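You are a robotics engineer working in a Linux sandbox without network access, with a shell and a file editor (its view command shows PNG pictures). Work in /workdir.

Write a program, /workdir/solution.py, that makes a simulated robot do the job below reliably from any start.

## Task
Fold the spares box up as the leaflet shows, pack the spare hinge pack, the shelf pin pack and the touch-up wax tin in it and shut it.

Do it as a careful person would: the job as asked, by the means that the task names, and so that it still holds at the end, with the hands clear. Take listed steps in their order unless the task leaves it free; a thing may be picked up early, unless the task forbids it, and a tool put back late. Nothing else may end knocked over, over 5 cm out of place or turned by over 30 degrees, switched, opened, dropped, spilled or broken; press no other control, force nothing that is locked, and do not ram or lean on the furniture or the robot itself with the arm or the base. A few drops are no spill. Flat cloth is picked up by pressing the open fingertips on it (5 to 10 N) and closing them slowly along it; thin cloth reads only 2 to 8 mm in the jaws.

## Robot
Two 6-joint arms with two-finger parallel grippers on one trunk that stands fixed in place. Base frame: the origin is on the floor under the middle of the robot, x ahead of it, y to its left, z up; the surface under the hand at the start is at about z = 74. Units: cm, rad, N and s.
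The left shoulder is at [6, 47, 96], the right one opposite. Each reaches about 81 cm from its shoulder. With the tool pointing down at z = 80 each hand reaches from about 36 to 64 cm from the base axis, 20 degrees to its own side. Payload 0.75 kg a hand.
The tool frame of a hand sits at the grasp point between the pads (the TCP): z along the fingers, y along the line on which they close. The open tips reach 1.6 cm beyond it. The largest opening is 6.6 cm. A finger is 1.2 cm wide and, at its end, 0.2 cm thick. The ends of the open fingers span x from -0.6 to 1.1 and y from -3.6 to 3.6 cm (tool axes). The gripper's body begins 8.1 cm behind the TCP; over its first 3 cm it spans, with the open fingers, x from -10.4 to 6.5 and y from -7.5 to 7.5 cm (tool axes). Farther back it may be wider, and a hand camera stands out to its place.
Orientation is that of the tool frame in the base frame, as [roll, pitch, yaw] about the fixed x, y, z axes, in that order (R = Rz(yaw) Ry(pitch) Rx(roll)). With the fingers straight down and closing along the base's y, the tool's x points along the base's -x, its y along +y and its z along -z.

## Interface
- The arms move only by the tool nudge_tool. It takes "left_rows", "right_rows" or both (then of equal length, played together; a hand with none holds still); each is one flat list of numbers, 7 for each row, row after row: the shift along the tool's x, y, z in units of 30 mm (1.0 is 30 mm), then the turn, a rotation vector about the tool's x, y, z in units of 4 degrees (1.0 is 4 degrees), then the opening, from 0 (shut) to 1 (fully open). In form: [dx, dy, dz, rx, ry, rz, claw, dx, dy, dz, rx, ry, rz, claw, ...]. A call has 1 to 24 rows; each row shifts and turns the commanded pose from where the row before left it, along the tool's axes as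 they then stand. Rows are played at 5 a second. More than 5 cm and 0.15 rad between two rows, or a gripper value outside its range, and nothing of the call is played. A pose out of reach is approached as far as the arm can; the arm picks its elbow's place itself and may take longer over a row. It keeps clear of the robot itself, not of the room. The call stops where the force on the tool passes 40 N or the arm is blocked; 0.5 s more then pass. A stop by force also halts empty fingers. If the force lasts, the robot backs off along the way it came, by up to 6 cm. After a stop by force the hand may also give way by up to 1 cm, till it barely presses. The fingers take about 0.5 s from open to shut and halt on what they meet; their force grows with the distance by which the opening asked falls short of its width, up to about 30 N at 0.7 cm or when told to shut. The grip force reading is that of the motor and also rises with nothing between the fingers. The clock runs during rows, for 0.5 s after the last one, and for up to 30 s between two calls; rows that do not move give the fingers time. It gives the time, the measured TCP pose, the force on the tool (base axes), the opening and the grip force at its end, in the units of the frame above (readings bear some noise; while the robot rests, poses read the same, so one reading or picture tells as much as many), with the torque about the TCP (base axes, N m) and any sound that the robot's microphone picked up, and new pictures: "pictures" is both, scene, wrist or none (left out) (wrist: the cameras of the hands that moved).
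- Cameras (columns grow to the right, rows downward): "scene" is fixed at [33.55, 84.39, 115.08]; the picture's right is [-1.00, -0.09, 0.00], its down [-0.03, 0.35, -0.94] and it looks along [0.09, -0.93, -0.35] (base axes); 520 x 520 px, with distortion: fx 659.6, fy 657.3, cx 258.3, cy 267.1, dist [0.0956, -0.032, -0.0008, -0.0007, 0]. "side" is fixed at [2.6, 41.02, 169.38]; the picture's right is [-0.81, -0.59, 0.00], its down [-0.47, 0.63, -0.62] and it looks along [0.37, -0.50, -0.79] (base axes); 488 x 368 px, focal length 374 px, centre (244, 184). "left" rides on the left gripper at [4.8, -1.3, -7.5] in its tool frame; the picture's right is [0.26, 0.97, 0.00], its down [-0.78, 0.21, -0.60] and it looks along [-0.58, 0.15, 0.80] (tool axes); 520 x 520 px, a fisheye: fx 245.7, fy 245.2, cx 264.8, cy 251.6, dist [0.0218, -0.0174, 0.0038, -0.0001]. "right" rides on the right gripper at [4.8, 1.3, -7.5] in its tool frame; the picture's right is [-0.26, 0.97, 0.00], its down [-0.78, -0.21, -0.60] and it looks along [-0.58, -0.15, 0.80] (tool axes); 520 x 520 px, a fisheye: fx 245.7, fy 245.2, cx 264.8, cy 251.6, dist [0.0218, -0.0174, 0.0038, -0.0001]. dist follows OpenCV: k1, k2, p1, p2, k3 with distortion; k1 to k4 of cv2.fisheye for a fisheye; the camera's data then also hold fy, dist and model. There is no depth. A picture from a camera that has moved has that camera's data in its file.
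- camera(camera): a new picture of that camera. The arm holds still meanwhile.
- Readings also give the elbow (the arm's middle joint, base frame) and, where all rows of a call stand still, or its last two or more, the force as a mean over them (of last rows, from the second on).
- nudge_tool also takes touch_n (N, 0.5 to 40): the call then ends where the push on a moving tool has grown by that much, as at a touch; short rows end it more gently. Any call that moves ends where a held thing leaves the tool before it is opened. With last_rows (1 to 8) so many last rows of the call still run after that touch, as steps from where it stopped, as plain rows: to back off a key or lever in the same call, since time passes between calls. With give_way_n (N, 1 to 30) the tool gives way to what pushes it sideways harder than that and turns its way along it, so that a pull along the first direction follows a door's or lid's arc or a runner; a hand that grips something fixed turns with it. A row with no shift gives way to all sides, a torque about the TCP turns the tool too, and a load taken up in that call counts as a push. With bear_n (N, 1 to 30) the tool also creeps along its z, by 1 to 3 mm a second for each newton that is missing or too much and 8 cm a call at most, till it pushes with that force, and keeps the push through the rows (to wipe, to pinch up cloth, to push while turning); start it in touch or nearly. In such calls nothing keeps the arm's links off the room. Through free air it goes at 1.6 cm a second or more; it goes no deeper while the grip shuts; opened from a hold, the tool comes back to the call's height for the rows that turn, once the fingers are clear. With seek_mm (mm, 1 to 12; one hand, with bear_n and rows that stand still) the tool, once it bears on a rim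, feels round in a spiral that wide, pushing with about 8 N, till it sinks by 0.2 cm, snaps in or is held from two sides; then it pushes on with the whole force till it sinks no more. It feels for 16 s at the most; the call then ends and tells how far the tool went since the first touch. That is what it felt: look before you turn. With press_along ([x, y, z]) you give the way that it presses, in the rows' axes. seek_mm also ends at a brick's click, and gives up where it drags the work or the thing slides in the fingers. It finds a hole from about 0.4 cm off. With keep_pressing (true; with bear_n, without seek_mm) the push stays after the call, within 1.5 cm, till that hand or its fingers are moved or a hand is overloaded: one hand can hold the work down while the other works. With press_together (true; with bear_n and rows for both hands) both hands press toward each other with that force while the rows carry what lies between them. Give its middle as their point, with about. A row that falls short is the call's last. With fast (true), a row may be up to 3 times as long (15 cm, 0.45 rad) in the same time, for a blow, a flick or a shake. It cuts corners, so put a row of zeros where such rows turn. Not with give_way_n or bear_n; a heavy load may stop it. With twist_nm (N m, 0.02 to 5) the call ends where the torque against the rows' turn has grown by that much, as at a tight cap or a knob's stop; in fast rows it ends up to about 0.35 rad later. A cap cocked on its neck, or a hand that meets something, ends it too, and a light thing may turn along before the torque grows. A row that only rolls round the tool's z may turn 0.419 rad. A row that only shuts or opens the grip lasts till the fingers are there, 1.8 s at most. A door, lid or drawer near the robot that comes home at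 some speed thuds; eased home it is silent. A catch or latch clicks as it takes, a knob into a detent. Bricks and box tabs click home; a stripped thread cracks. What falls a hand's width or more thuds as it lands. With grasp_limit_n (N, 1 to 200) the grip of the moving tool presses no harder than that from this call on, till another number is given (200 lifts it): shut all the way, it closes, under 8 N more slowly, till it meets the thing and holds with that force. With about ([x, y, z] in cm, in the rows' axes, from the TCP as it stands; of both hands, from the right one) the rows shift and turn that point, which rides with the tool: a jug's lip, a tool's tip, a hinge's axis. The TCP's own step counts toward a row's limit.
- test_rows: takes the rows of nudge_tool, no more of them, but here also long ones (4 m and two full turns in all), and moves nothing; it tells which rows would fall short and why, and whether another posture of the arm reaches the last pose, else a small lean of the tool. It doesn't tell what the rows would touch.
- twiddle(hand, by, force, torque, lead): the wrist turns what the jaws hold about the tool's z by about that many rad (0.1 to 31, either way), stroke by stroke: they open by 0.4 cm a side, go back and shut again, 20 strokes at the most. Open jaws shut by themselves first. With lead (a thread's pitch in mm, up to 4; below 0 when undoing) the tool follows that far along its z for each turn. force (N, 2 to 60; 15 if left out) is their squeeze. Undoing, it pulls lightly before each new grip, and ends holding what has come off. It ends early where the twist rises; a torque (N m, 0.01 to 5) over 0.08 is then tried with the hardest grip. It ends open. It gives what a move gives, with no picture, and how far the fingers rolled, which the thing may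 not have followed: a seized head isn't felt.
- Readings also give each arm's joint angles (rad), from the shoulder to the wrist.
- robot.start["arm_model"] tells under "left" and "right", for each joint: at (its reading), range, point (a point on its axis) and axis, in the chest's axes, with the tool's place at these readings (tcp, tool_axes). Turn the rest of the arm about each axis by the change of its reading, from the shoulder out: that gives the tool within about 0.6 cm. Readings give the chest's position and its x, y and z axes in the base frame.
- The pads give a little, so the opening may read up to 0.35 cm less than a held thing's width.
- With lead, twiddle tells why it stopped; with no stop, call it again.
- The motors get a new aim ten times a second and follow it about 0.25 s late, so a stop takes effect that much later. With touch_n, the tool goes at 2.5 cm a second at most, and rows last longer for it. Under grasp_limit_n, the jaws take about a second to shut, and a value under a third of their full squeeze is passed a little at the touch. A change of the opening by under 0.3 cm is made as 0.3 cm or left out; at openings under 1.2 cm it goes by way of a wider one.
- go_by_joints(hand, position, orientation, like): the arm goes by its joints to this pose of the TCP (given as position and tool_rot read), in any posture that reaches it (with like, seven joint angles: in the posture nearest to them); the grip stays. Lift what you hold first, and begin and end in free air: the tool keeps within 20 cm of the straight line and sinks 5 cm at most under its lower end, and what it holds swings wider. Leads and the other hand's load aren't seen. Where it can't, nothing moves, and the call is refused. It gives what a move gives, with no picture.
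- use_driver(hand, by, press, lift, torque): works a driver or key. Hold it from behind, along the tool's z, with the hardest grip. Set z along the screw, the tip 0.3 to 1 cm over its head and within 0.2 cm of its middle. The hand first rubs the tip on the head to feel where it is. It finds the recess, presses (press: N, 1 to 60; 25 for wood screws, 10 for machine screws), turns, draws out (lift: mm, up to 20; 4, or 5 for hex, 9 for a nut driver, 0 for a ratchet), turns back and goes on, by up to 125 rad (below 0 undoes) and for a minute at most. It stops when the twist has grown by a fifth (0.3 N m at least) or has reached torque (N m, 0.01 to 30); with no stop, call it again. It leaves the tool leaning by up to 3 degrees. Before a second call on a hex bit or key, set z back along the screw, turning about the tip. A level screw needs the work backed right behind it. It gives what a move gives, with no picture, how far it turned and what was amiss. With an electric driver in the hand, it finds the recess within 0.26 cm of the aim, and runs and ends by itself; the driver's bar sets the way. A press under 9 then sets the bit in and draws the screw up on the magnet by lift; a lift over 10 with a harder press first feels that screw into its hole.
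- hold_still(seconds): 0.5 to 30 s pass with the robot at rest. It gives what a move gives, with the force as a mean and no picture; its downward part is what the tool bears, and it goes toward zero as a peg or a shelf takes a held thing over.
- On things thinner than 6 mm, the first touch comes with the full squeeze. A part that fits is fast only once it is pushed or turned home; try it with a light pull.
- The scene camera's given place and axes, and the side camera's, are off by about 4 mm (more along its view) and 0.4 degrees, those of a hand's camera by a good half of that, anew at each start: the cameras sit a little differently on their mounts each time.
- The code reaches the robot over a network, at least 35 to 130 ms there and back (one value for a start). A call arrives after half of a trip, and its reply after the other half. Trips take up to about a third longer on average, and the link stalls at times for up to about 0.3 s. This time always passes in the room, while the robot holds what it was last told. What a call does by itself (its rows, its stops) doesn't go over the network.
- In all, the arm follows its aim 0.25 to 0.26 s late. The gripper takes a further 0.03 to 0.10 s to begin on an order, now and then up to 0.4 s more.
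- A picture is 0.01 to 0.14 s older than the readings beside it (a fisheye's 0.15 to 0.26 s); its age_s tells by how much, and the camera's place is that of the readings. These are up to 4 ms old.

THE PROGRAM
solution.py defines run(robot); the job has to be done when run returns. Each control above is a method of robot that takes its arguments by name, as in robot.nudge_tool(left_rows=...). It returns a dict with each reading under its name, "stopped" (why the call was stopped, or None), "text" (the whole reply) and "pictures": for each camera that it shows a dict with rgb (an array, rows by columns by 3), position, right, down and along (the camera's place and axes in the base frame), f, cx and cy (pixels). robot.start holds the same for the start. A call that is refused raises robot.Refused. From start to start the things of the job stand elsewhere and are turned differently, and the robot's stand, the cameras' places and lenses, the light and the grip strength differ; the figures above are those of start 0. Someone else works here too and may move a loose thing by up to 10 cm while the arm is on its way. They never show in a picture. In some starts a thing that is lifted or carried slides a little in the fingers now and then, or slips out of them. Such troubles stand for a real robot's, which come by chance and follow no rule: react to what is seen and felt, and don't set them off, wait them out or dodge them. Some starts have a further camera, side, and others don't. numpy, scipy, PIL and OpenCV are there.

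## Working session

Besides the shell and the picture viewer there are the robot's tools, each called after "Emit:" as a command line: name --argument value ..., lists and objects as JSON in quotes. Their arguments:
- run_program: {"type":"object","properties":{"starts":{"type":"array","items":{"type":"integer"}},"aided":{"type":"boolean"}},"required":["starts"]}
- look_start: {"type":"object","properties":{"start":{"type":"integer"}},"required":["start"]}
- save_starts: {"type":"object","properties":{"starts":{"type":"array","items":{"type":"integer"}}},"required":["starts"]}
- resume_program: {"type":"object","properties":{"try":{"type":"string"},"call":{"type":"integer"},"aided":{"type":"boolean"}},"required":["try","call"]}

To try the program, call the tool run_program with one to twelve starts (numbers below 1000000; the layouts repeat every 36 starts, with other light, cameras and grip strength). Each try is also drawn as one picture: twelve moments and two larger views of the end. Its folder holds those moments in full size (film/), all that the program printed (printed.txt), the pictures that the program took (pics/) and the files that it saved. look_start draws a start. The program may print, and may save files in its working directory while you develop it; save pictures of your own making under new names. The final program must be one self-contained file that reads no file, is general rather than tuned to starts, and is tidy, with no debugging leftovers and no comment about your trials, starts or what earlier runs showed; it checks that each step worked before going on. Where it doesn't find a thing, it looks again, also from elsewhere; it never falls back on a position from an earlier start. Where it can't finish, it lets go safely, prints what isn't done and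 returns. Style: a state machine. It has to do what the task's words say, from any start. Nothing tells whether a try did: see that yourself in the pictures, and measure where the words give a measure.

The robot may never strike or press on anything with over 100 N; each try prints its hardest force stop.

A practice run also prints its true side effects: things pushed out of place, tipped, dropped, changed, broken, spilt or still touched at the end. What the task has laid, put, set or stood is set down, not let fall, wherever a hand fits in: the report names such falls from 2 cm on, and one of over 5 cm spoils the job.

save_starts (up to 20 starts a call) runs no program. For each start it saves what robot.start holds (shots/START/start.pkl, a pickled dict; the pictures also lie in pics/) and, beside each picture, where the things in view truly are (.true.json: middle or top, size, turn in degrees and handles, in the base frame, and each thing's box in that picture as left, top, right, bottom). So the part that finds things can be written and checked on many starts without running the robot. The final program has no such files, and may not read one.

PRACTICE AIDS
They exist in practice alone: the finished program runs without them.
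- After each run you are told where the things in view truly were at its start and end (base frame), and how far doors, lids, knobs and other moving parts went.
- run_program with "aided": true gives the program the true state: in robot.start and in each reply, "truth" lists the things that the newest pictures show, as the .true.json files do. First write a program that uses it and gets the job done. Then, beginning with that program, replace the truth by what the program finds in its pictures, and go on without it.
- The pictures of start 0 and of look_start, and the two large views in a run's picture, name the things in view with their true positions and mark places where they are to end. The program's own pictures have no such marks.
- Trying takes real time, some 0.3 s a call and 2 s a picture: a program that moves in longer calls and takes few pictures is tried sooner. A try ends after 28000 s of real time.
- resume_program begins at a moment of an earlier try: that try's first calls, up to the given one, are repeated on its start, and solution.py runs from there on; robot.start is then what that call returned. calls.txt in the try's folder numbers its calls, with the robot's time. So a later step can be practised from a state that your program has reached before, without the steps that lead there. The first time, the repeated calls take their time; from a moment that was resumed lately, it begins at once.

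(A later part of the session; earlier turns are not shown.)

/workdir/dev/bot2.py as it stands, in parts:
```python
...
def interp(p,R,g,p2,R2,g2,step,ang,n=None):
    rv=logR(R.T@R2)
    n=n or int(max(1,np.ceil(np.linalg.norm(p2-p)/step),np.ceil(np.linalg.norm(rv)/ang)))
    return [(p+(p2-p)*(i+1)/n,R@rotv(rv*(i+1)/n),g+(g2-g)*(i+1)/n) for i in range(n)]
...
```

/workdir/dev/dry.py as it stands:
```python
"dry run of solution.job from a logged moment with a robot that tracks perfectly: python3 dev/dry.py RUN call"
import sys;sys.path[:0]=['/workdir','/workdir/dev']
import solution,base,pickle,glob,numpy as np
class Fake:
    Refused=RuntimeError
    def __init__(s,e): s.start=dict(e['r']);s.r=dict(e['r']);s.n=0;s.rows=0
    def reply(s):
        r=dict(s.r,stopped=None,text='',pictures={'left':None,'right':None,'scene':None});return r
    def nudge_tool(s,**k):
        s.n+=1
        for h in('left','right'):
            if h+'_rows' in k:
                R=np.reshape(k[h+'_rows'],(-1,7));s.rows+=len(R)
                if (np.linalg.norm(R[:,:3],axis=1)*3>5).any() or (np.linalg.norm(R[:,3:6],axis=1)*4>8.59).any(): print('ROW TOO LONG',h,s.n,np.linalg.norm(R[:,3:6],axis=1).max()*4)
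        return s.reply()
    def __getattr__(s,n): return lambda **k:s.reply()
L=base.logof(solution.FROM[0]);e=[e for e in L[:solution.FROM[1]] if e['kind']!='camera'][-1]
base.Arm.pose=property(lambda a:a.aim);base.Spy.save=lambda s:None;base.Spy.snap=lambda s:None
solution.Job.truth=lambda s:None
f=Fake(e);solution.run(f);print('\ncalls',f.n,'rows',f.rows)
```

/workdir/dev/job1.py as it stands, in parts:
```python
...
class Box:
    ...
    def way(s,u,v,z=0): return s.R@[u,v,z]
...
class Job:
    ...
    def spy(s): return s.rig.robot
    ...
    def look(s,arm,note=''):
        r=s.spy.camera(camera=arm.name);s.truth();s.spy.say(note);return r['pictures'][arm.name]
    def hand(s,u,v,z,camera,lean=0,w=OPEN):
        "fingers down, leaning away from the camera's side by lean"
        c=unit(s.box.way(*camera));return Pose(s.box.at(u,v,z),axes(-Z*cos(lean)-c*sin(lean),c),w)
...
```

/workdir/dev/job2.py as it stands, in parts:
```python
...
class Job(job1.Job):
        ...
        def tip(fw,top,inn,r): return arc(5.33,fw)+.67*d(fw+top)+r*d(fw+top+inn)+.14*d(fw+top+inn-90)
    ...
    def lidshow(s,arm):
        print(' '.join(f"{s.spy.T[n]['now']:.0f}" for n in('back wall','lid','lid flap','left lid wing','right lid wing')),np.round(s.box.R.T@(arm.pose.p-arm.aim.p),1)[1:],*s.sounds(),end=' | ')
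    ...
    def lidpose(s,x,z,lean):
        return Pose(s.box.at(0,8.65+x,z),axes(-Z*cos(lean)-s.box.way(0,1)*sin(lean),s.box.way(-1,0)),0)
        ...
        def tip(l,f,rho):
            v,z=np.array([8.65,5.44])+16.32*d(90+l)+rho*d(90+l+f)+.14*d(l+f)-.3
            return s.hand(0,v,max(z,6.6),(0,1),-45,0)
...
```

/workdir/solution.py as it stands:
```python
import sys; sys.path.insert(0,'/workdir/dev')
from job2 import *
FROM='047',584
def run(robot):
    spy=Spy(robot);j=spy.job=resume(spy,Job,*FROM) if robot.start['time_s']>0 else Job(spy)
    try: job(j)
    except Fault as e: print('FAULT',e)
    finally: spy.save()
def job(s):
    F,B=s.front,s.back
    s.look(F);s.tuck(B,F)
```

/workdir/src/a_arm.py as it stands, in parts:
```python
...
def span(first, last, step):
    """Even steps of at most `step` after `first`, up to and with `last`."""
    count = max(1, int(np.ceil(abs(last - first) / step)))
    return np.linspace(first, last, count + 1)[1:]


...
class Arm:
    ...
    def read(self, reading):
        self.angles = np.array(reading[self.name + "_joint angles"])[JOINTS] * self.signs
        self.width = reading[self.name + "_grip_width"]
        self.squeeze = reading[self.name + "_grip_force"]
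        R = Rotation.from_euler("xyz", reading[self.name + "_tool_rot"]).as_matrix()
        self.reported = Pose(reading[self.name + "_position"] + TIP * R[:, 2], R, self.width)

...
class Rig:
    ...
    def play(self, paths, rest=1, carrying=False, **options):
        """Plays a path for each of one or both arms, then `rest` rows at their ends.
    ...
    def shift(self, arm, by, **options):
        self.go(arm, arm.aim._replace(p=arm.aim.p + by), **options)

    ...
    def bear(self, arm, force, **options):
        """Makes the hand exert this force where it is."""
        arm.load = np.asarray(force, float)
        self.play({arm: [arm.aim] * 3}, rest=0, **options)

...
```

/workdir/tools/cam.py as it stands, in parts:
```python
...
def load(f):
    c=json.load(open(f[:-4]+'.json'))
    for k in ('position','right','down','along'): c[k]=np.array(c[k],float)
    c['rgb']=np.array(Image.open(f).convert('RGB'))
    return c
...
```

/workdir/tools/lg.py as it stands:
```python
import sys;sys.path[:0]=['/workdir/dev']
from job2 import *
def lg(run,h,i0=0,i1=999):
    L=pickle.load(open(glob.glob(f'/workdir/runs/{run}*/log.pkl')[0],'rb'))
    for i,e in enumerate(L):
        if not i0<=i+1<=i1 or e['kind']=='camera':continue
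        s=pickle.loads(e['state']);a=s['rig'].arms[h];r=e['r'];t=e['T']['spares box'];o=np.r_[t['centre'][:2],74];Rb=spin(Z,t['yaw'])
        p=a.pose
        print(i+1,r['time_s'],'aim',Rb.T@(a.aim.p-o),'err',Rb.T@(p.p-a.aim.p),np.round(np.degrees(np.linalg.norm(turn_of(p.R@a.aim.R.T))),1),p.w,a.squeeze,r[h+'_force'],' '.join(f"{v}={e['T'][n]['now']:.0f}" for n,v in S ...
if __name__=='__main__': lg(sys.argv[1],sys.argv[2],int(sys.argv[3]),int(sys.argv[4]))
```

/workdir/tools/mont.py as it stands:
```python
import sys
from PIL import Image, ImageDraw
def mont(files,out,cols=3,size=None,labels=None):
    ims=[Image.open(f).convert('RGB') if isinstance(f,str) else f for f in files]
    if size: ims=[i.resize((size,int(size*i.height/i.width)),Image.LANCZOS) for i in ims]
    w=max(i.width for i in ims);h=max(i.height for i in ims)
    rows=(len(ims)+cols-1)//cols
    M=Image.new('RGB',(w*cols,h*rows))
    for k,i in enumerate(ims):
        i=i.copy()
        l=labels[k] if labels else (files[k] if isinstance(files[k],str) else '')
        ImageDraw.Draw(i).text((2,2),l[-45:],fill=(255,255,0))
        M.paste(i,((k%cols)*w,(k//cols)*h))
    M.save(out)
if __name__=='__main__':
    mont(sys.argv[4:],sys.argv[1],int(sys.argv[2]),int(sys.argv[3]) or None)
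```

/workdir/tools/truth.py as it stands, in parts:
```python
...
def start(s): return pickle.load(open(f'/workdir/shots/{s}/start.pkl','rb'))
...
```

Emit:
resume_program --try "047_start35" --call 584 --aided true

```text
start 35: the program ran to its end; ended at 1373 s after 15 calls; force stops 0; side effects: spares box lid is still touched; picture: runs/049_start35/film.png
truly, at the start (base frame, cm): spares box middle [37.0, -6.8, 74.1], turned -10.0 degrees; spare hinge pack middle [43.9, -41.1, 75.2], turned -14.0 degrees; spares box inside top [37.1, -6.7, 74.3], turned -10.0 degrees; shelf pin pack middle [34.0, -39.6, 75.1], turned -86.0 degrees; touch-up wax tin middle [58.3, 32.4, 75.2], turned 144.0 degrees; spares box back wall middle [39.1, 4.3, 74.1], turned to -0.0 degrees (shut 90.0, open 0.0); spares box left back ear middle [27.0, 6.5, 74.1], turned to 0.0 degrees (shut 90.0, open 0.0); spares box left side middle [24.9, -4.6, 74.1], turned to 0.0 degrees (shut 90.0, open 0.0); spares box lid middle [41.0, 14.9, 74.1], turned to 0.0 degrees (shut 90.0, open 0.0); spares box left lid wing middle [30.0, 17.3, 74.1], turned to 0.0 degrees (shut 90.0, open 0.0); spares box right back ear middle [51.2, 2.0, 74.1], turned to 0.0 degrees (shut 90.0, open 0.0); spares box right side middle [49.1, -9.0, 74.1], turned to 0.0 degrees (shut 90.0, open 0.0); spares box right lid wing middle [52.2, 13.2, 74.1], turned to 0.0 degrees (shut 90.0, open 0.0); spares box front wall middle [35.0, -18.0, 74.1], turned to -0.0 degrees (shut 90.0, open 0.0); spares box left front ear middle [22.9, -15.7, 74.1], turned to -0.0 degrees (shut 90.0, open 0.0); spares box inner wall middle [33.9, -23.8, 74.1], turned to -0.0 degrees (shut 90.0, open 0.0)
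truly, at the end (base frame, cm): spares box middle [39.6, -3.9, 74.1], turned 3.0 degrees; spare hinge pack middle [43.0, -4.2, 75.5], turned 93.0 degrees; spares box inside top [39.6, -3.7, 74.3], turned 3.0 degrees; shelf pin pack middle [35.9, -7.1, 75.4], turned -88.0 degrees; touch-up wax tin middle [35.5, -1.3, 75.5], turned 86.0 degrees; spares box lid flap middle [39.9, -8.2, 90.6], turned to 43.3 degrees (shut 90.0, open 0.0); spares box lid middle [39.4, -0.2, 85.0], turned to 57.2 degrees (shut 90.0, open 0.0); spares box wall top middle [40.1, -12.2, 79.5], turned to 80.2 degrees (shut 90.0, open 0.0); spares box left lid wing middle [30.3, -2.3, 83.7], turned to 89.0 degrees (shut 90.0, open 0.0); spares box right lid wing middle [48.7, -1.3, 83.7], turned to 90.0 degrees (shut 90.0, open 0.0); spares box front wall middle [40.1, -12.6, 76.8], turned to 89.6 degrees (shut 90.0, open 0.0); spares box inner wall middle [40.0, -11.9, 77.0], turned to 98.9 degrees (shut 90.0, open 0.0); spares box left side middle [30.0, -4.4, 76.8], turned to 90.1 degrees (shut 90.0, open 0.0); spares box back wall middle [39.1, 5.2, 76.8], turned to 79.1 degrees (shut 90.0, open 0.0); spares box right side middle [49.3, -3.4, 76.8], turned to 89.7 degrees (shut 90.0, open 0.0); spares box left back ear middle [32.5, 4.1, 76.8], turned to 89.0 degrees (shut 90.0, open 0.0)
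truly, parts that move: spares box back wall turns from 90 (shut) to 0 (open) degrees: -0 at the start, -0 to 90.5 on the way, 79.1 at the end; spares box left back ear turns from 90 (shut) to 0 (open) degrees: 0 at the start, 0 to 90.1 on the way, 89 at the end; spares box left side turns from 90 (shut) to 0 (open) degrees: 0 at the start, 0 to 90.1 on the way, 90.1 at the end; spares box lid turns from 90 (shut) to 0 (open) degrees: 0 at the start, 0 to 87.2 on the way, 57.2 at the end; spares box left lid wing turns from 90 (shut) to 0 (open) degrees: 0 at the start, 0 to 89.2 on the way, 89 at the end; spares box right back ear turns from 90 (shut) to 0 (open) degrees: 0 at the start, 0 to 0 on the way, 0 at the end; spares box right side turns from 90 (shut) to 0 (open) degrees: 0 at the start, 0 to 89.8 on the way, 89.7 at the end; spares box right lid wing turns from 90 (shut) to 0 (open) degrees: 0 at the start, 0 to 90 on the way, 90 at the end
#585  ls=90 rs=90 lfe=90? rfe=90? lbe=90 rbe=90? fw=90 top=80 in=99 bw=90 lid=66 flap=60 lw=89 rw=90? | 39.5 -4.9 2 
90 71 60 89 90 [0.1 0. ] | 87 76 69 89 90 [ 0.1 -0. ] | 86 78 82 89 90 [-0.1 -0.2] | 87 83 63 89 90 [0.1 0.1] | 90 86 34 89 90 [-0.2  0.6] | 90 87 31 89 90 [-0.3  0.7] | 90 87 23 89 90 [-0.3  0.7] | 80 58 43 89 90 [ 0.1 -0.4] | 79 57 43 89 90 [ 0.1 -0.4] | #599  ls=90 rs=90 lfe=90? rfe=90? lbe=89 rbe=90? fw=90 top=80 in=99 bw=79 lid=57 flap=43 lw=89 rw=90 | 39.6 -3.9 3
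```

```bash
cd /workdir; cat >> dev/job2.py <<'E'
    def tuck(s,arm,F,r=9.5,dwell=10,l0=70):
        rig=s.rig;d=lambda a:np.array([cos(a),sin(a)]);A=s.box.angle
        at=lambda b,l,lean:s.lidpose(5.3*cos(b)+r*cos(b+l)+.2*sin(b+l),.14+5.3*sin(b)+r*sin(b+l)-.2*cos(b+l),lean)
        lid=lambda l:at(89,l,50-l*.22);tip=lambda v,z:s.hand(0,v-.4,z-.4,(0,1),-45,0)
        off=l0-A['lid']
        rig.go(F,tip(-11,9),step=.7)
        for k in((-8.5,9.1),(-7,9.4),(-5.8,9.7)): rig.go(F,tip(*k),step=.5,rest=2);s.lidshow(F)
        for a,b in((66,73),(73,80)):
            ls=span(a,b,2)
            rig.play({arm:[lid(l+off) for l in ls],F:[tip(np.interp(l,[66,80],[-5.8,-6.6]),np.interp(l,[66,80],[9.7,7.1])) for l in ls]},rest=2);s.lidshow(arm)
        rig.shift(F,s.box.way(0,-3.5,1),step=.6);rig.play({arm:[lid(l) for l in span(80+off,92,3)]});s.lidshow(arm)
        rig.bear(arm,-6*Z);s.lidshow(arm);s.spy.hold_still(seconds=dwell);s.lidshow(arm);rig.bear(arm,0*Z)
        rig.shift(arm,10*Z,step=.5,rest=4);s.lidshow(arm);s.spy.hold_still(seconds=20);s.lidshow(arm);rig.shift(F,6*Z,rest=3);s.look(F)
E
python3 dev/dry.py | tail -1 | cut -c1-300
```

```text
calls 12 rows 94
```

Emit:
resume_program --try "047_start35" --call 584 --aided true

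```text
start 35: the program ran to its end; ended at 1374 s after 16 calls; force stops 0; side effects: spares box lid is still touched; picture: runs/050_start35/film.png
truly, at the start (base frame, cm): spares box middle [37.0, -6.8, 74.1], turned -10.0 degrees; spare hinge pack middle [43.9, -41.1, 75.2], turned -14.0 degrees; spares box inside top [37.1, -6.7, 74.3], turned -10.0 degrees; shelf pin pack middle [34.0, -39.6, 75.1], turned -86.0 degrees; touch-up wax tin middle [58.3, 32.4, 75.2], turned 144.0 degrees; spares box back wall middle [39.1, 4.3, 74.1], turned to -0.0 degrees (shut 90.0, open 0.0); spares box left back ear middle [27.0, 6.5, 74.1], turned to 0.0 degrees (shut 90.0, open 0.0); spares box left side middle [24.9, -4.6, 74.1], turned to 0.0 degrees (shut 90.0, open 0.0); spares box lid middle [41.0, 14.9, 74.1], turned to 0.0 degrees (shut 90.0, open 0.0); spares box left lid wing middle [30.0, 17.3, 74.1], turned to 0.0 degrees (shut 90.0, open 0.0); spares box right back ear middle [51.2, 2.0, 74.1], turned to 0.0 degrees (shut 90.0, open 0.0); spares box right side middle [49.1, -9.0, 74.1], turned to 0.0 degrees (shut 90.0, open 0.0); spares box right lid wing middle [52.2, 13.2, 74.1], turned to 0.0 degrees (shut 90.0, open 0.0); spares box front wall middle [35.0, -18.0, 74.1], turned to -0.0 degrees (shut 90.0, open 0.0); spares box left front ear middle [22.9, -15.7, 74.1], turned to -0.0 degrees (shut 90.0, open 0.0); spares box inner wall middle [33.9, -23.8, 74.1], turned to -0.0 degrees (shut 90.0, open 0.0)
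truly, at the end (base frame, cm): spares box middle [39.4, -4.1, 74.1], turned 3.0 degrees; spare hinge pack middle [42.8, -4.4, 75.5], turned 93.0 degrees; spares box inside top [39.4, -3.9, 74.3], turned 3.0 degrees; shelf pin pack middle [35.6, -7.2, 75.4], turned -89.0 degrees; touch-up wax tin middle [35.3, -1.5, 75.5], turned 86.0 degrees; spares box lid flap middle [39.6, -8.3, 90.6], turned to 44.8 degrees (shut 90.0, open 0.0); spares box lid middle [39.2, -0.3, 85.0], turned to 57.1 degrees (shut 90.0, open 0.0); spares box wall top middle [39.8, -12.4, 79.5], turned to 80.1 degrees (shut 90.0, open 0.0); spares box right lid wing middle [48.5, -1.5, 83.8], turned to 89.7 degrees (shut 90.0, open 0.0); spares box left lid wing middle [30.1, -2.4, 83.8], turned to 88.8 degrees (shut 90.0, open 0.0); spares box front wall middle [39.8, -12.7, 76.8], turned to 89.6 degrees (shut 90.0, open 0.0); spares box inner wall middle [39.8, -12.0, 77.0], turned to 99.0 degrees (shut 90.0, open 0.0); spares box right side middle [49.1, -3.6, 76.8], turned to 89.7 degrees (shut 90.0, open 0.0); spares box back wall middle [39.0, 5.1, 76.8], turned to 79.0 degrees (shut 90.0, open 0.0); spares box left side middle [29.8, -4.5, 76.8], turned to 90.1 degrees (shut 90.0, open 0.0); spares box right back ear middle [45.7, 4.6, 76.8], turned to 88.9 degrees (shut 90.0, open 0.0)
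truly, parts that move: spares box back wall turns from 90 (shut) to 0 (open) degrees: -0 at the start, -0 to 90.5 on the way, 79 at the end; spares box left back ear turns from 90 (shut) to 0 (open) degrees: 0 at the start, 0 to 90.1 on the way, 89 at the end; spares box left side turns from 90 (shut) to 0 (open) degrees: 0 at the start, 0 to 90.1 on the way, 90.1 at the end; spares box lid turns from 90 (shut) to 0 (open) degrees: 0 at the start, 0 to 87.1 on the way, 57.1 at the end; spares box left lid wing turns from 90 (shut) to 0 (open) degrees: 0 at the start, 0 to 89.2 on the way, 88.8 at the end; spares box right back ear turns from 90 (shut) to 0 (open) degrees: 0 at the start, 0 to 88.9 on the way, 88.9 at the end; spares box right side turns from 90 (shut) to 0 (open) degrees: 0 at the start, 0 to 89.8 on the way, 89.7 at the end; spares box right lid wing turns from 90 (shut) to 0 (open) degrees: 0 at the start, 0 to 89.7 on the way, 89.7 at the end
#585  ls=90 rs=90 lfe=90? rfe=90? lbe=90 rbe=90? fw=90 top=80 in=99 bw=90 lid=66 flap=60 lw=89 rw=90? | 39.5 -4.9 2 
90 66 73 89 90 [-0.  -0.1] | 86 71 88 89 90 [ 0.  -0.2] | 86 74 87 89 90 [-0.5 -0.2] | 86 80 74 89 90 [ 0.2 -0.1] | 87 85 58 89 90 [0.1 0. ] | 90 86 37 89 90 [-0.2  0.6] | 90 86 32 89 90 [-0.2  0.6] | 90 87 24 89 90 [-0.2  0.6] | 80 58 45 89 90 [-0.  -0.4] | 79 57 45 89 90 [-0.  -0.4] | #600  ls=90 rs=90 lfe=90? rfe=90? lbe=89? rbe=89 fw=90 top=80 in=99 bw=79 lid=57 flap=45 lw=89 rw=90 | 39.4 -4.1 3
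```

```bash
cd /workdir; cat >> dev/job2.py <<'E'
    def shut4(s,arm,F,dwell=10,g0=22):
        rig=s.rig;H=np.array([0,5.44]);w=6.5
        def at(g,r,lean,w):
            x,z=H+r*np.array([-cos(g),sin(g)])+.14*np.array([sin(g),cos(g)])+w/2*np.array([cos(lean),-sin(lean)])
            return s.lidpose(x,z,lean)._replace(w=w)
        def lid(g):
            lean=np.interp(g,[0,22,90],[22,35,50]);return at(g,min(5.8,(w*cos(lean)-.14)/cos(g)) if g>22 else (w*cos(lean)-.14)/cos(g),lean,w)
        rig.go(arm,at(90,5.8,50,0),lid(90),step=1);rig.play({arm:[lid(g) for g in span(90,45,4)]});s.lidshow(arm)
        horn=lambda v,z=6.9:s.hand(0,v-.55,z,(0,1),-26,0)
        rig.bear(F,0*Z);rig.go(F,s.hand(0,-9.5,7,(0,1),-42,0),horn(-11),step=.6)
        rig.play({arm:[lid(g) for g in span(45,g0,3)]},rest=3);s.lidshow(arm);s.look(F)
        for k in(-9,-8,-6.9): rig.go(F,horn(k),step=.4,rest=2);s.lidshow(F)
        for a,b in((g0,16),(16,10)):
            gs=span(a,b,2);rig.play({arm:[lid(g) for g in gs],F:[horn(np.interp(g,[10,16,22],[-7.5,-7.1,-6.9])) for g in gs]},rest=2);s.lidshow(arm)
        rig.shift(F,s.box.way(0,-3.5,1),step=.6);rig.play({arm:[lid(g) for g in span(10,-3,2)]});s.lidshow(arm)
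        s.spy.hold_still(seconds=dwell);s.lidshow(arm)
        rig.shift(arm,s.box.way(0,.8,1),step=.5,rest=0);rig.shift(arm,10*Z,step=1,rest=4);s.lidshow(arm);s.spy.hold_still(seconds=20);s.lidshow(arm);rig.shift(F,6*Z,rest=3);s.look(F)
E
sed -n '572,584p' runs/047_start35/calls.txt | cut -c1-80; head -3 runs/047_start35/calls.txt | cut -c1-100; python3 tools/lg.py 047 left 576 581 | cut -c1-110
```

```text
572 1272.2 s nudge_tool
573 1272.3 s camera
574 1275.0 s nudge_tool
575 1278.0 s nudge_tool
576 1281.5 s nudge_tool
577 1284.3 s nudge_tool
578 1287.4 s nudge_tool
579 1308.0 s hold_still
580 1312.3 s nudge_tool
581 1313.6 s nudge_tool
582 1316.0 s nudge_tool
583 1318.3 s nudge_tool
584 1318.5 s camera
1 1.5 s go_by_joints
2 3.7 s go_by_joints
3 7.3 s nudge_tool
576 1281.5 aim [-0.04 22.65  9.7 ] err [-0.14  0.11 -0.1 ] 0.2 0.0 18.1 [-0.8, 1.5, -7.1] ls=90 rs=90 lfe=90 r
577 1284.3 aim [-0.03 16.5  13.17] err [ 0.02  0.26 -0.19] 0.2 0.0 18.5 [-1.2, 1.0, -7.7] ls=90 rs=90 lfe=90 r
578 1287.4 aim [-0.11  9.31 14.93] err [ 0.09  0.22 -0.29] 0.3 0.0 18.7 [-7.6, 8.4, 2.5] ls=90 rs=90 lfe=90 rf
579 1308.0 aim [-0.11  9.31 14.93] err [ 0.09  0.22 -0.29] 0.3 0.0 18.7 [-2.0, 2.8, 1.2] ls=90 rs=90 lfe=90 rf
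580 1312.3 aim [-0.1   1.91 11.82] err [0.28 0.13 0.11] 0.8 0.0 18.7 [-8.9, 9.8, 2.7] ls=90 rs=90 lfe=90 rfe=9
581 1313.6 aim [-0.1   1.91 11.82] err [0.26 0.14 0.11] 0.7 0.0 19.1 [-8.4, 8.9, 2.3] ls=90 rs=90 lfe=90 rfe=9
```

```bash
cd /workdir; python3 - <<'E'
s=open('/workdir/solution.py').read()
s=s[:s.index('def job')].replace("FROM='047',584","FROM='047',579")+'''def job(s):
    F,B=s.front,s.back
    s.shut4(B,F)
'''
open('/workdir/solution.py','w').write(s)
E
python3 dev/dry.py | tail -2 | cut -c1-300
```

```text
calls 15 rows 119
```

Emit:
resume_program --try "047_start35" --call 579 --aided true

```text
start 35: the program ran to its end; ended at 1371 s after 19 calls; force stops 0; side effects: spares box lid is still touched; picture: runs/051_start35/film.png
truly, at the start (base frame, cm): spares box middle [37.0, -6.8, 74.1], turned -10.0 degrees; spare hinge pack middle [43.9, -41.1, 75.2], turned -14.0 degrees; spares box inside top [37.1, -6.7, 74.3], turned -10.0 degrees; shelf pin pack middle [34.0, -39.6, 75.1], turned -86.0 degrees; touch-up wax tin middle [58.3, 32.4, 75.2], turned 144.0 degrees; spares box back wall middle [39.1, 4.3, 74.1], turned to -0.0 degrees (shut 90.0, open 0.0); spares box left back ear middle [27.0, 6.5, 74.1], turned to 0.0 degrees (shut 90.0, open 0.0); spares box left side middle [24.9, -4.6, 74.1], turned to 0.0 degrees (shut 90.0, open 0.0); spares box lid middle [41.0, 14.9, 74.1], turned to 0.0 degrees (shut 90.0, open 0.0); spares box left lid wing middle [30.0, 17.3, 74.1], turned to 0.0 degrees (shut 90.0, open 0.0); spares box right back ear middle [51.2, 2.0, 74.1], turned to 0.0 degrees (shut 90.0, open 0.0); spares box right side middle [49.1, -9.0, 74.1], turned to 0.0 degrees (shut 90.0, open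 0.0); spares box right lid wing middle [52.2, 13.2, 74.1], turned to 0.0 degrees (shut 90.0, open 0.0); spares box front wall middle [35.0, -18.0, 74.1], turned to -0.0 degrees (shut 90.0, open 0.0); spares box left front ear middle [22.9, -15.7, 74.1], turned to -0.0 degrees (shut 90.0, open 0.0); spares box inner wall middle [33.9, -23.8, 74.1], turned to -0.0 degrees (shut 90.0, open 0.0)
truly, at the end (base frame, cm): spares box middle [39.6, -5.0, 74.1], turned 3.0 degrees; spare hinge pack middle [42.9, -5.3, 75.5], turned 93.0 degrees; spares box inside top [39.6, -4.8, 74.3], turned 3.0 degrees; shelf pin pack middle [35.8, -8.1, 75.4], turned -89.0 degrees; touch-up wax tin middle [35.4, -2.3, 75.5], turned 86.0 degrees; spares box lid middle [39.3, 1.6, 85.9], turned to 56.7 degrees (shut 90.0, open 0.0); spares box lid flap middle [39.5, -3.8, 94.7], turned to 2.3 degrees (shut 90.0, open 0.0); spares box right lid wing middle [48.5, 0.2, 85.1], turned to 90.2 degrees (shut 90.0, open 0.0); spares box wall top middle [40.0, -13.3, 79.5], turned to 80.1 degrees (shut 90.0, open 0.0); spares box left lid wing middle [30.1, -0.7, 85.1], turned to 89.1 degrees (shut 90.0, open 0.0); spares box front wall middle [40.0, -13.6, 76.8], turned to 89.6 degrees (shut 90.0, open 0.0); spares box inner wall middle [40.0, -12.9, 77.0], turned to 99.0 degrees (shut 90.0, open 0.0); spares box back wall middle [39.1, 4.8, 76.6], turned to 64.9 degrees (shut 90.0, open 0.0); spares box right back ear middle [45.9, 3.8, 76.8], turned to 88.1 degrees (shut 90.0, open 0.0); spares box left back ear middle [32.5, 3.1, 76.8], turned to 88.5 degrees (shut 90.0, open 0.0); spares box right side middle [49.2, -4.5, 76.8], turned to 89.7 degrees (shut 90.0, open 0.0)
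truly, parts that move: spares box back wall turns from 90 (shut) to 0 (open) degrees: -0 at the start, -0.1 to 90.5 on the way, 64.9 at the end; spares box left back ear turns from 90 (shut) to 0 (open) degrees: 0 at the start, 0 to 90.1 on the way, 88.5 at the end; spares box left side turns from 90 (shut) to 0 (open) degrees: 0 at the start, 0 to 90.2 on the way, 90.1 at the end; spares box lid turns from 90 (shut) to 0 (open) degrees: 0 at the start, 0 to 88 on the way, 56.7 at the end; spares box left lid wing turns from 90 (shut) to 0 (open) degrees: 0 at the start, 0 to 149.5 on the way, 89.1 at the end; spares box right back ear turns from 90 (shut) to 0 (open) degrees: 0 at the start, 0 to 90.1 on the way, 88.1 at the end; spares box right side turns from 90 (shut) to 0 (open) degrees: 0 at the start, 0 to 89.8 on the way, 89.7 at the end; spares box right lid wing turns from 90 (shut) to 0 (open) degrees: 0 at the start, 0 to 152.1 on the way, 90.2 at the end
90 37 60 89 90 [ 0.5 -0.1] | 90 61 60 89 90 [0.  0.3] | #585  ls=90? rs=90 lfe=90? rfe=90? lbe=90 rbe=90 fw=90 top=80 in=99 bw=90 lid=62 flap=60 lw=89 rw=90 | 39.5 -5.0 2 
90 62 60 89 90 [ 0.2 -0.1] | 90 61 68 89 90 [-0.3 -0.4] | 90 59 81 89 90 [-0.7 -0.5] | 90 60 86 89 90 [-0.   0.9] | 90 62 90 89 90 [-0.2  1.4] | 88 84 -9 89 90 [-0.2  1. ] | 87 88 -33 89 90 [-0.2  1. ] | 87 81 2 89 90 [ 0.  -0.4] | 86 81 2 89 90 [ 0.  -0.4] | #598  ls=90? rs=90 lfe=90? rfe=90? lbe=88 rbe=88 fw=90 top=80 in=99 bw=65 lid=57 flap=2 lw=89 rw=90 | 39.6 -5.0 3
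```

```bash
cd /workdir; cat >> dev/job2.py <<'E'
    def shut5(s,arm,F,dwell=10,g0=22):
        rig=s.rig;H=np.array([0,5.44]);w=6.5;s.look(F);off=g0-(90-s.box.angle['lid'])
        def at(g,r,lean,w):
            x,z=H+r*np.array([-cos(g),sin(g)])+.14*np.array([sin(g),cos(g)])+w/2*np.array([cos(lean),-sin(lean)])
            return s.lidpose(x,z,lean)._replace(w=w)
        def lid(g):
            lean=np.interp(g,[0,22,90],[22,35,50]);return at(g+off,(w*cos(lean)-.14)/cos(g),lean,w)
        tip=lambda v,z:s.hand(0,v-.4,z-.4,(0,1),-45,0)
        rig.go(F,tip(-11.5,9));rig.play({arm:[lid(g) for g in span(g0-off,24,2)]},rest=3);s.lidshow(arm)
        for k in((-8.5,9),(-7,9),(-5.8,9)): rig.go(F,tip(*k),step=.5,rest=2);s.lidshow(F)
        s.look(F)
        for a,b in((24,17),(17,11)):
            gs=span(a,b,2);rig.play({arm:[lid(g) for g in gs],F:[tip(np.interp(g,[11,24],[-6.6,-5.8]),np.interp(g,[11,24],[7.1,9])) for g in gs]},rest=2);s.lidshow(arm)
        rig.shift(F,s.box.way(0,-3.5,1),step=.6);rig.play({arm:[lid(g) for g in span(11,-2,2)]});s.lidshow(arm)
        s.spy.hold_still(seconds=dwell);s.lidshow(arm)
        rig.shift(arm,s.box.way(0,.8,1),step=.5,rest=0);rig.shift(arm,10*Z,step=1,rest=4);s.lidshow(arm);s.spy.hold_still(seconds=20);s.lidshow(arm);rig.shift(F,6*Z,rest=3);s.look(F)
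E
python3 - <<'E'
s=open('/workdir/solution.py').read()
s=s[:s.index('def job')].replace("FROM='047',579","FROM='051',585")+'''def job(s):
    F,B=s.front,s.back
    s.shut5(B,F)
'''
open('/workdir/solution.py','w').write(s)
E
python3 dev/dry.py | tail -1 | cut -c1-300; python3 tools/mont.py v/m.png 2 520 $(ls runs/051_start35/pics/*.png | head -1) runs/051_start35/film/10*.png
```

```text
calls 12 rows 90
```

View /workdir/v/m.png

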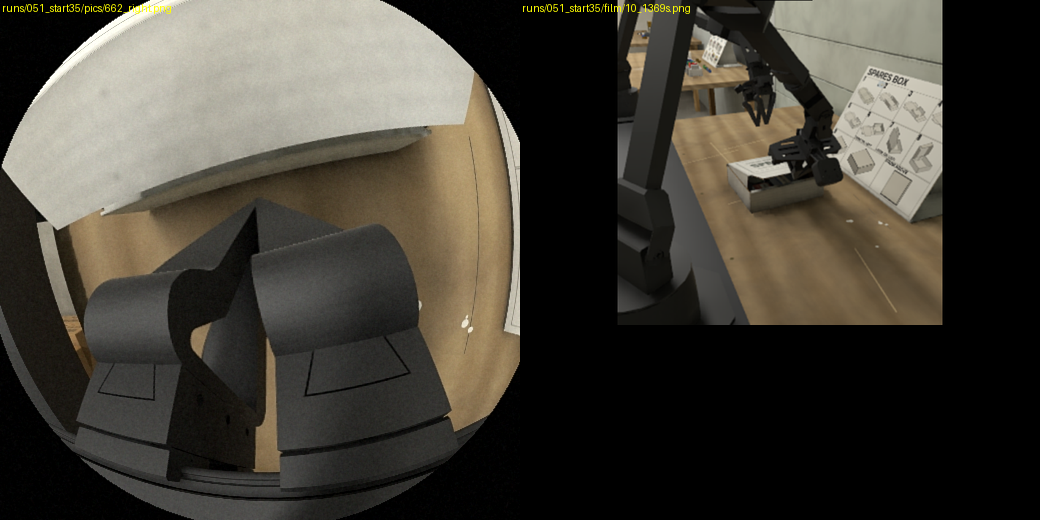

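Emit:
resume_program --try "051_start35" --call 585 --aided true

```text
start 35: the program ran to its end; ended at 1376 s after 17 calls; force stops 0; side effects: none; picture: runs/052_start35/film.png
truly, at the start (base frame, cm): spares box middle [37.0, -6.8, 74.1], turned -10.0 degrees; spare hinge pack middle [43.9, -41.1, 75.2], turned -14.0 degrees; spares box inside top [37.1, -6.7, 74.3], turned -10.0 degrees; shelf pin pack middle [34.0, -39.6, 75.1], turned -86.0 degrees; touch-up wax tin middle [58.3, 32.4, 75.2], turned 144.0 degrees; spares box back wall middle [39.1, 4.3, 74.1], turned to -0.0 degrees (shut 90.0, open 0.0); spares box left back ear middle [27.0, 6.5, 74.1], turned to 0.0 degrees (shut 90.0, open 0.0); spares box left side middle [24.9, -4.6, 74.1], turned to 0.0 degrees (shut 90.0, open 0.0); spares box lid middle [41.0, 14.9, 74.1], turned to 0.0 degrees (shut 90.0, open 0.0); spares box left lid wing middle [30.0, 17.3, 74.1], turned to 0.0 degrees (shut 90.0, open 0.0); spares box right back ear middle [51.2, 2.0, 74.1], turned to 0.0 degrees (shut 90.0, open 0.0); spares box right side middle [49.1, -9.0, 74.1], turned to 0.0 degrees (shut 90.0, open 0.0); spares box right lid wing middle [52.2, 13.2, 74.1], turned to 0.0 degrees (shut 90.0, open 0.0); spares box front wall middle [35.0, -18.0, 74.1], turned to -0.0 degrees (shut 90.0, open 0.0); spares box left front ear middle [22.9, -15.7, 74.1], turned to -0.0 degrees (shut 90.0, open 0.0); spares box inner wall middle [33.9, -23.8, 74.1], turned to -0.0 degrees (shut 90.0, open 0.0)
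truly, at the end (base frame, cm): spares box middle [39.6, -4.9, 74.1], turned 3.0 degrees; spares box wall top middle [40.0, -13.2, 79.5], turned to 80.1 degrees (shut 90.0, open 0.0); spares box front wall middle [40.0, -13.5, 76.8], turned to 89.6 degrees (shut 90.0, open 0.0); spares box inner wall middle [39.9, -12.8, 77.0], turned to 99.0 degrees (shut 90.0, open 0.0); spares box lid middle [39.5, -4.1, 79.1], turned to 94.6 degrees (shut 90.0, open 0.0); spares box lid flap middle [39.9, -12.4, 76.6], turned to 85.2 degrees (shut 90.0, open 0.0); spares box back wall middle [39.2, 3.9, 76.8], turned to 87.7 degrees (shut 90.0, open 0.0); spares box right lid wing middle [48.8, -4.0, 77.0], turned to 89.3 degrees (shut 90.0, open 0.0); spares box left lid wing middle [30.3, -4.8, 77.0], turned to 88.3 degrees (shut 90.0, open 0.0); spares box right side middle [49.2, -4.4, 76.8], turned to 89.7 degrees (shut 90.0, open 0.0); spares box left side middle [29.9, -5.3, 76.8], turned to 90.1 degrees (shut 90.0, open 0.0); box leaflet middle [71.2, -10.4, 87.3], turned -90.0 degrees
truly, parts that move: spares box back wall turns from 90 (shut) to 0 (open) degrees: -0 at the start, -0 to 90.5 on the way, 87.7 at the end; spares box left back ear turns from 90 (shut) to 0 (open) degrees: 0 at the start, 0 to 90.1 on the way, 89.5 at the end; spares box left side turns from 90 (shut) to 0 (open) degrees: 0 at the start, 0 to 90.1 on the way, 90.1 at the end; spares box lid turns from 90 (shut) to 0 (open) degrees: 0 at the start, 0 to 94.6 on the way, 94.6 at the end; spares box left lid wing turns from 90 (shut) to 0 (open) degrees: 0 at the start, 0 to 89.2 on the way, 88.3 at the end; spares box right back ear turns from 90 (shut) to 0 (open) degrees: 0 at the start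, 0 to 90.1 on the way, 89.5 at the end; spares box right side turns from 90 (shut) to 0 (open) degrees: 0 at the start, 0 to 89.8 on the way, 89.7 at the end; spares box right lid wing turns from 90 (shut) to 0 (open) degrees: 0 at the start, 0 to 90.3 on the way, 89.3 at the end
#586  ls=90 rs=90 lfe=90? rfe=90? lbe=90 rbe=90 fw=90 top=80 in=99 bw=90 lid=62 flap=60 lw=89 rw=90 | 39.5 -5.0 2 
90 70 60 89 90 [ 0.2 -0. ] | 90 70 66 89 90 [ 0.1 -0.1] | 88 74 87 89 90 [-0.2 -0. ] | 86 76 100 89 90 [-0.9 -0.1] | #592  ls=90 rs=90 lfe=90? rfe=90? lbe=89 rbe=89 fw=90 top=80 in=99 bw=86 lid=76 flap=100 lw=89 rw=90 | 39.5 -5.0 2 
86 79 104 89 90 [0.2 0.2] | 87 86 92 88 89 [0.2 0.2] | 90 92 88 88 89 [-0.2  0.5] | 90 92 88 88 89 [-0.2  0.5] | 88 95 85 88 89 [-0.  -0.3] | 88 95 85 88 89 [-0.  -0.3] | #602  ls=90 rs=90 lfe=90? rfe=90? lbe=90 rbe=90 fw=90 top=80 in=99 bw=88 lid=95 flap=85 lw=88 rw=89 | 39.6 -4.9 3
```

```bash
cd /workdir
python3 tools/mont.py v/m.png 2 520 $(ls runs/052_start35/pics/*.png | tail -1) runs/052_start35/film/11*.png
```

```text
(no output)
```

View /workdir/v/m.png

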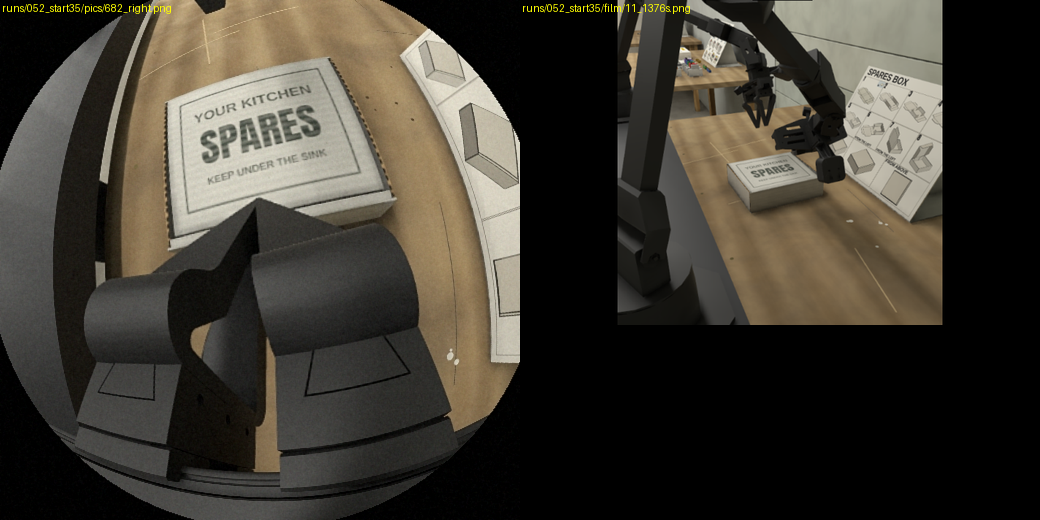

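```bash
cd /workdir; cat tools/truth.py tools/cam.py | head -60; cat tools/lay.py | head -40; python3 - <<'E'
import json,glob,pickle
t=json.load(open(glob.glob('/workdir/shots/14/pics/*scene.true.json')[0]))
t=t if isinstance(t,list) else t.get('things',t)
for x in t:
    if 'leaflet' in x['name'] or 'tin' in x['name']: print(x)
s=pickle.load(open('/workdir/shots/14/start.pkl','rb'));print([k for k in s]);print({k:v for k,v in s['pictures']['left'].items() if k!='rgb'})
E
```

```text
import json,glob,pickle,numpy as np
def truth(s):
    T={}
    for f in sorted(glob.glob(f'/workdir/shots/{s}/pics/*.true.json')):
        for t in json.load(open(f))['things']: T[t['name']]=t
    return T
def start(s): return pickle.load(open(f'/workdir/shots/{s}/start.pkl','rb'))
def boxpose(T):
    c=np.array(T['spares box']['centre'][:2]); y=np.radians(T['spares box']['yaw'])
    for n in ('spares box lid flap','spares box lid'):
        if n in T:
            d=np.array(T[n]['centre'][:2])-c; y=np.arctan2(-d[0],d[1]); break
    return c,y
import numpy as np, json, cv2
from PIL import Image
def load(f):
    c=json.load(open(f[:-4]+'.json'))
    for k in ('position','right','down','along'): c[k]=np.array(c[k],float)
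    c['rgb']=np.array(Image.open(f).convert('RGB'))
    return c
def project(c,P):
    P=np.asarray(P,float)-c['position']
    x,y,z=P@c['right'],P@c['down'],P@c['along']
    fy=c.get('fy',c['f'])
    if c.get('model')=='fisheye':
        r=np.hypot(x,y)+1e-12;t=np.arctan2(r,z);k=c['dist'];t2=t*t
        td=t*(1+t2*(k[0]+t2*(k[1]+t2*(k[2]+t2*k[3]))))
        a,b=x/r*td,y/r*td
    else:
        z=np.maximum(z,1e-3);a,b=x/z,y/z
        if 'dist' in c:
            k1,k2,p1,p2,k3=c['dist'];r2=a*a+b*b;s=1+r2*(k1+r2*(k2+r2*k3))
            a,b=a*s+2*p1*a*b+p2*(r2+2*a*a),b*s+p1*(r2+2*b*b)+2*p2*a*b
    return np.stack([c['f']*a+c['cx'],fy*b+c['cy']],-1)
def plane(c,o,u,v,w,h,s):
    a,b=np.meshgrid((np.arange(int(w*s))+.5)/s,(np.arange(int(h*s))+.5)/s)
    P=np.array(o)+a[...,None]*np.array(u)+b[...,None]*np.array(v)
    q=project(c,P).astype(np.float32)
    return cv2.remap(c['rgb'],q[...,0],q[...,1],cv2.INTER_CUBIC)
import sys;sys.path[:0]=['/workdir/tools','/workdir/dev']
from truth import *
from cam import *
from mont import mont
from PIL import Image,ImageDraw
import vis0
ims=[];S=list(map(int,sys.argv[1:]))
for s in S:
    T=truth(s);c=load(f'/workdir/shots/{s}/pics/000_side.png') if 0 else None
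    import glob
    c=load(sorted(glob.glob(f'/workdir/shots/{s}/pics/*side.png'))[0])
    k=2.4
    im=Image.fromarray(plane(c,[80,55,74],[0,-1,0],[-1,0,0],110,75,k));d=ImageDraw.Draw(im)
    px=lambda x,y:((55-y)*k,(80-x)*k)
    d.line([px(17,55),px(17,-55)],fill=(255,0,0))
    P=[(37+u,-3+v) for u,v in vis0.HALF]+[(37-u,-3+v) for u,v in vis0.HALF[::-1]]
    d.line([px(*p) for p in P],fill=(0,255,255))
    ims.append(im)
mont(ims,'/workdir/v/m.png',6,None,labels=[str(s) for s in S])
{'name': 'touch-up wax tin', 'centre': [27.9, 33.7, 75.2], 'size': [4.8, 4.8, 2.4], 'yaw': -158.0, 'tilt': 0, 'foot_top_z': [74.0, 76.4], 'box': [359, 213, 378, 227]}
['stopped', 'text', 'time_s', 'left_position', 'left_tool_rot', 'left_force', 'left_torque', 'left_grip_width', 'left_grip_force', 'left_joint angles', 'left_elbow', 'right_position', 'right_tool_rot', 'right_force', 'right_torque', 'right_grip_width', 'right_grip_force', 'right_joint angles', 'right_elbow', 'chest position', 'chest axes', 'pictures', 'arm_model']
{'position': array([ 24.2 ,  -2.07, 111.32]), 'right': array([-0.2523,  0.9675,  0.0157]), 'down': array([0.7794, 0.1936, 0.5959]), 'along': array([ 0.5735,  0.1626, -0.8029]), 'f': 245.7, 'cx': 264.8, 'cy': 251.6, 'fy': 245.2, 'dist': array([ 0.0218, -0.0174,  0.0038, -0.0001]), 'model': 'fisheye', 'age_s': 0.183}
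```

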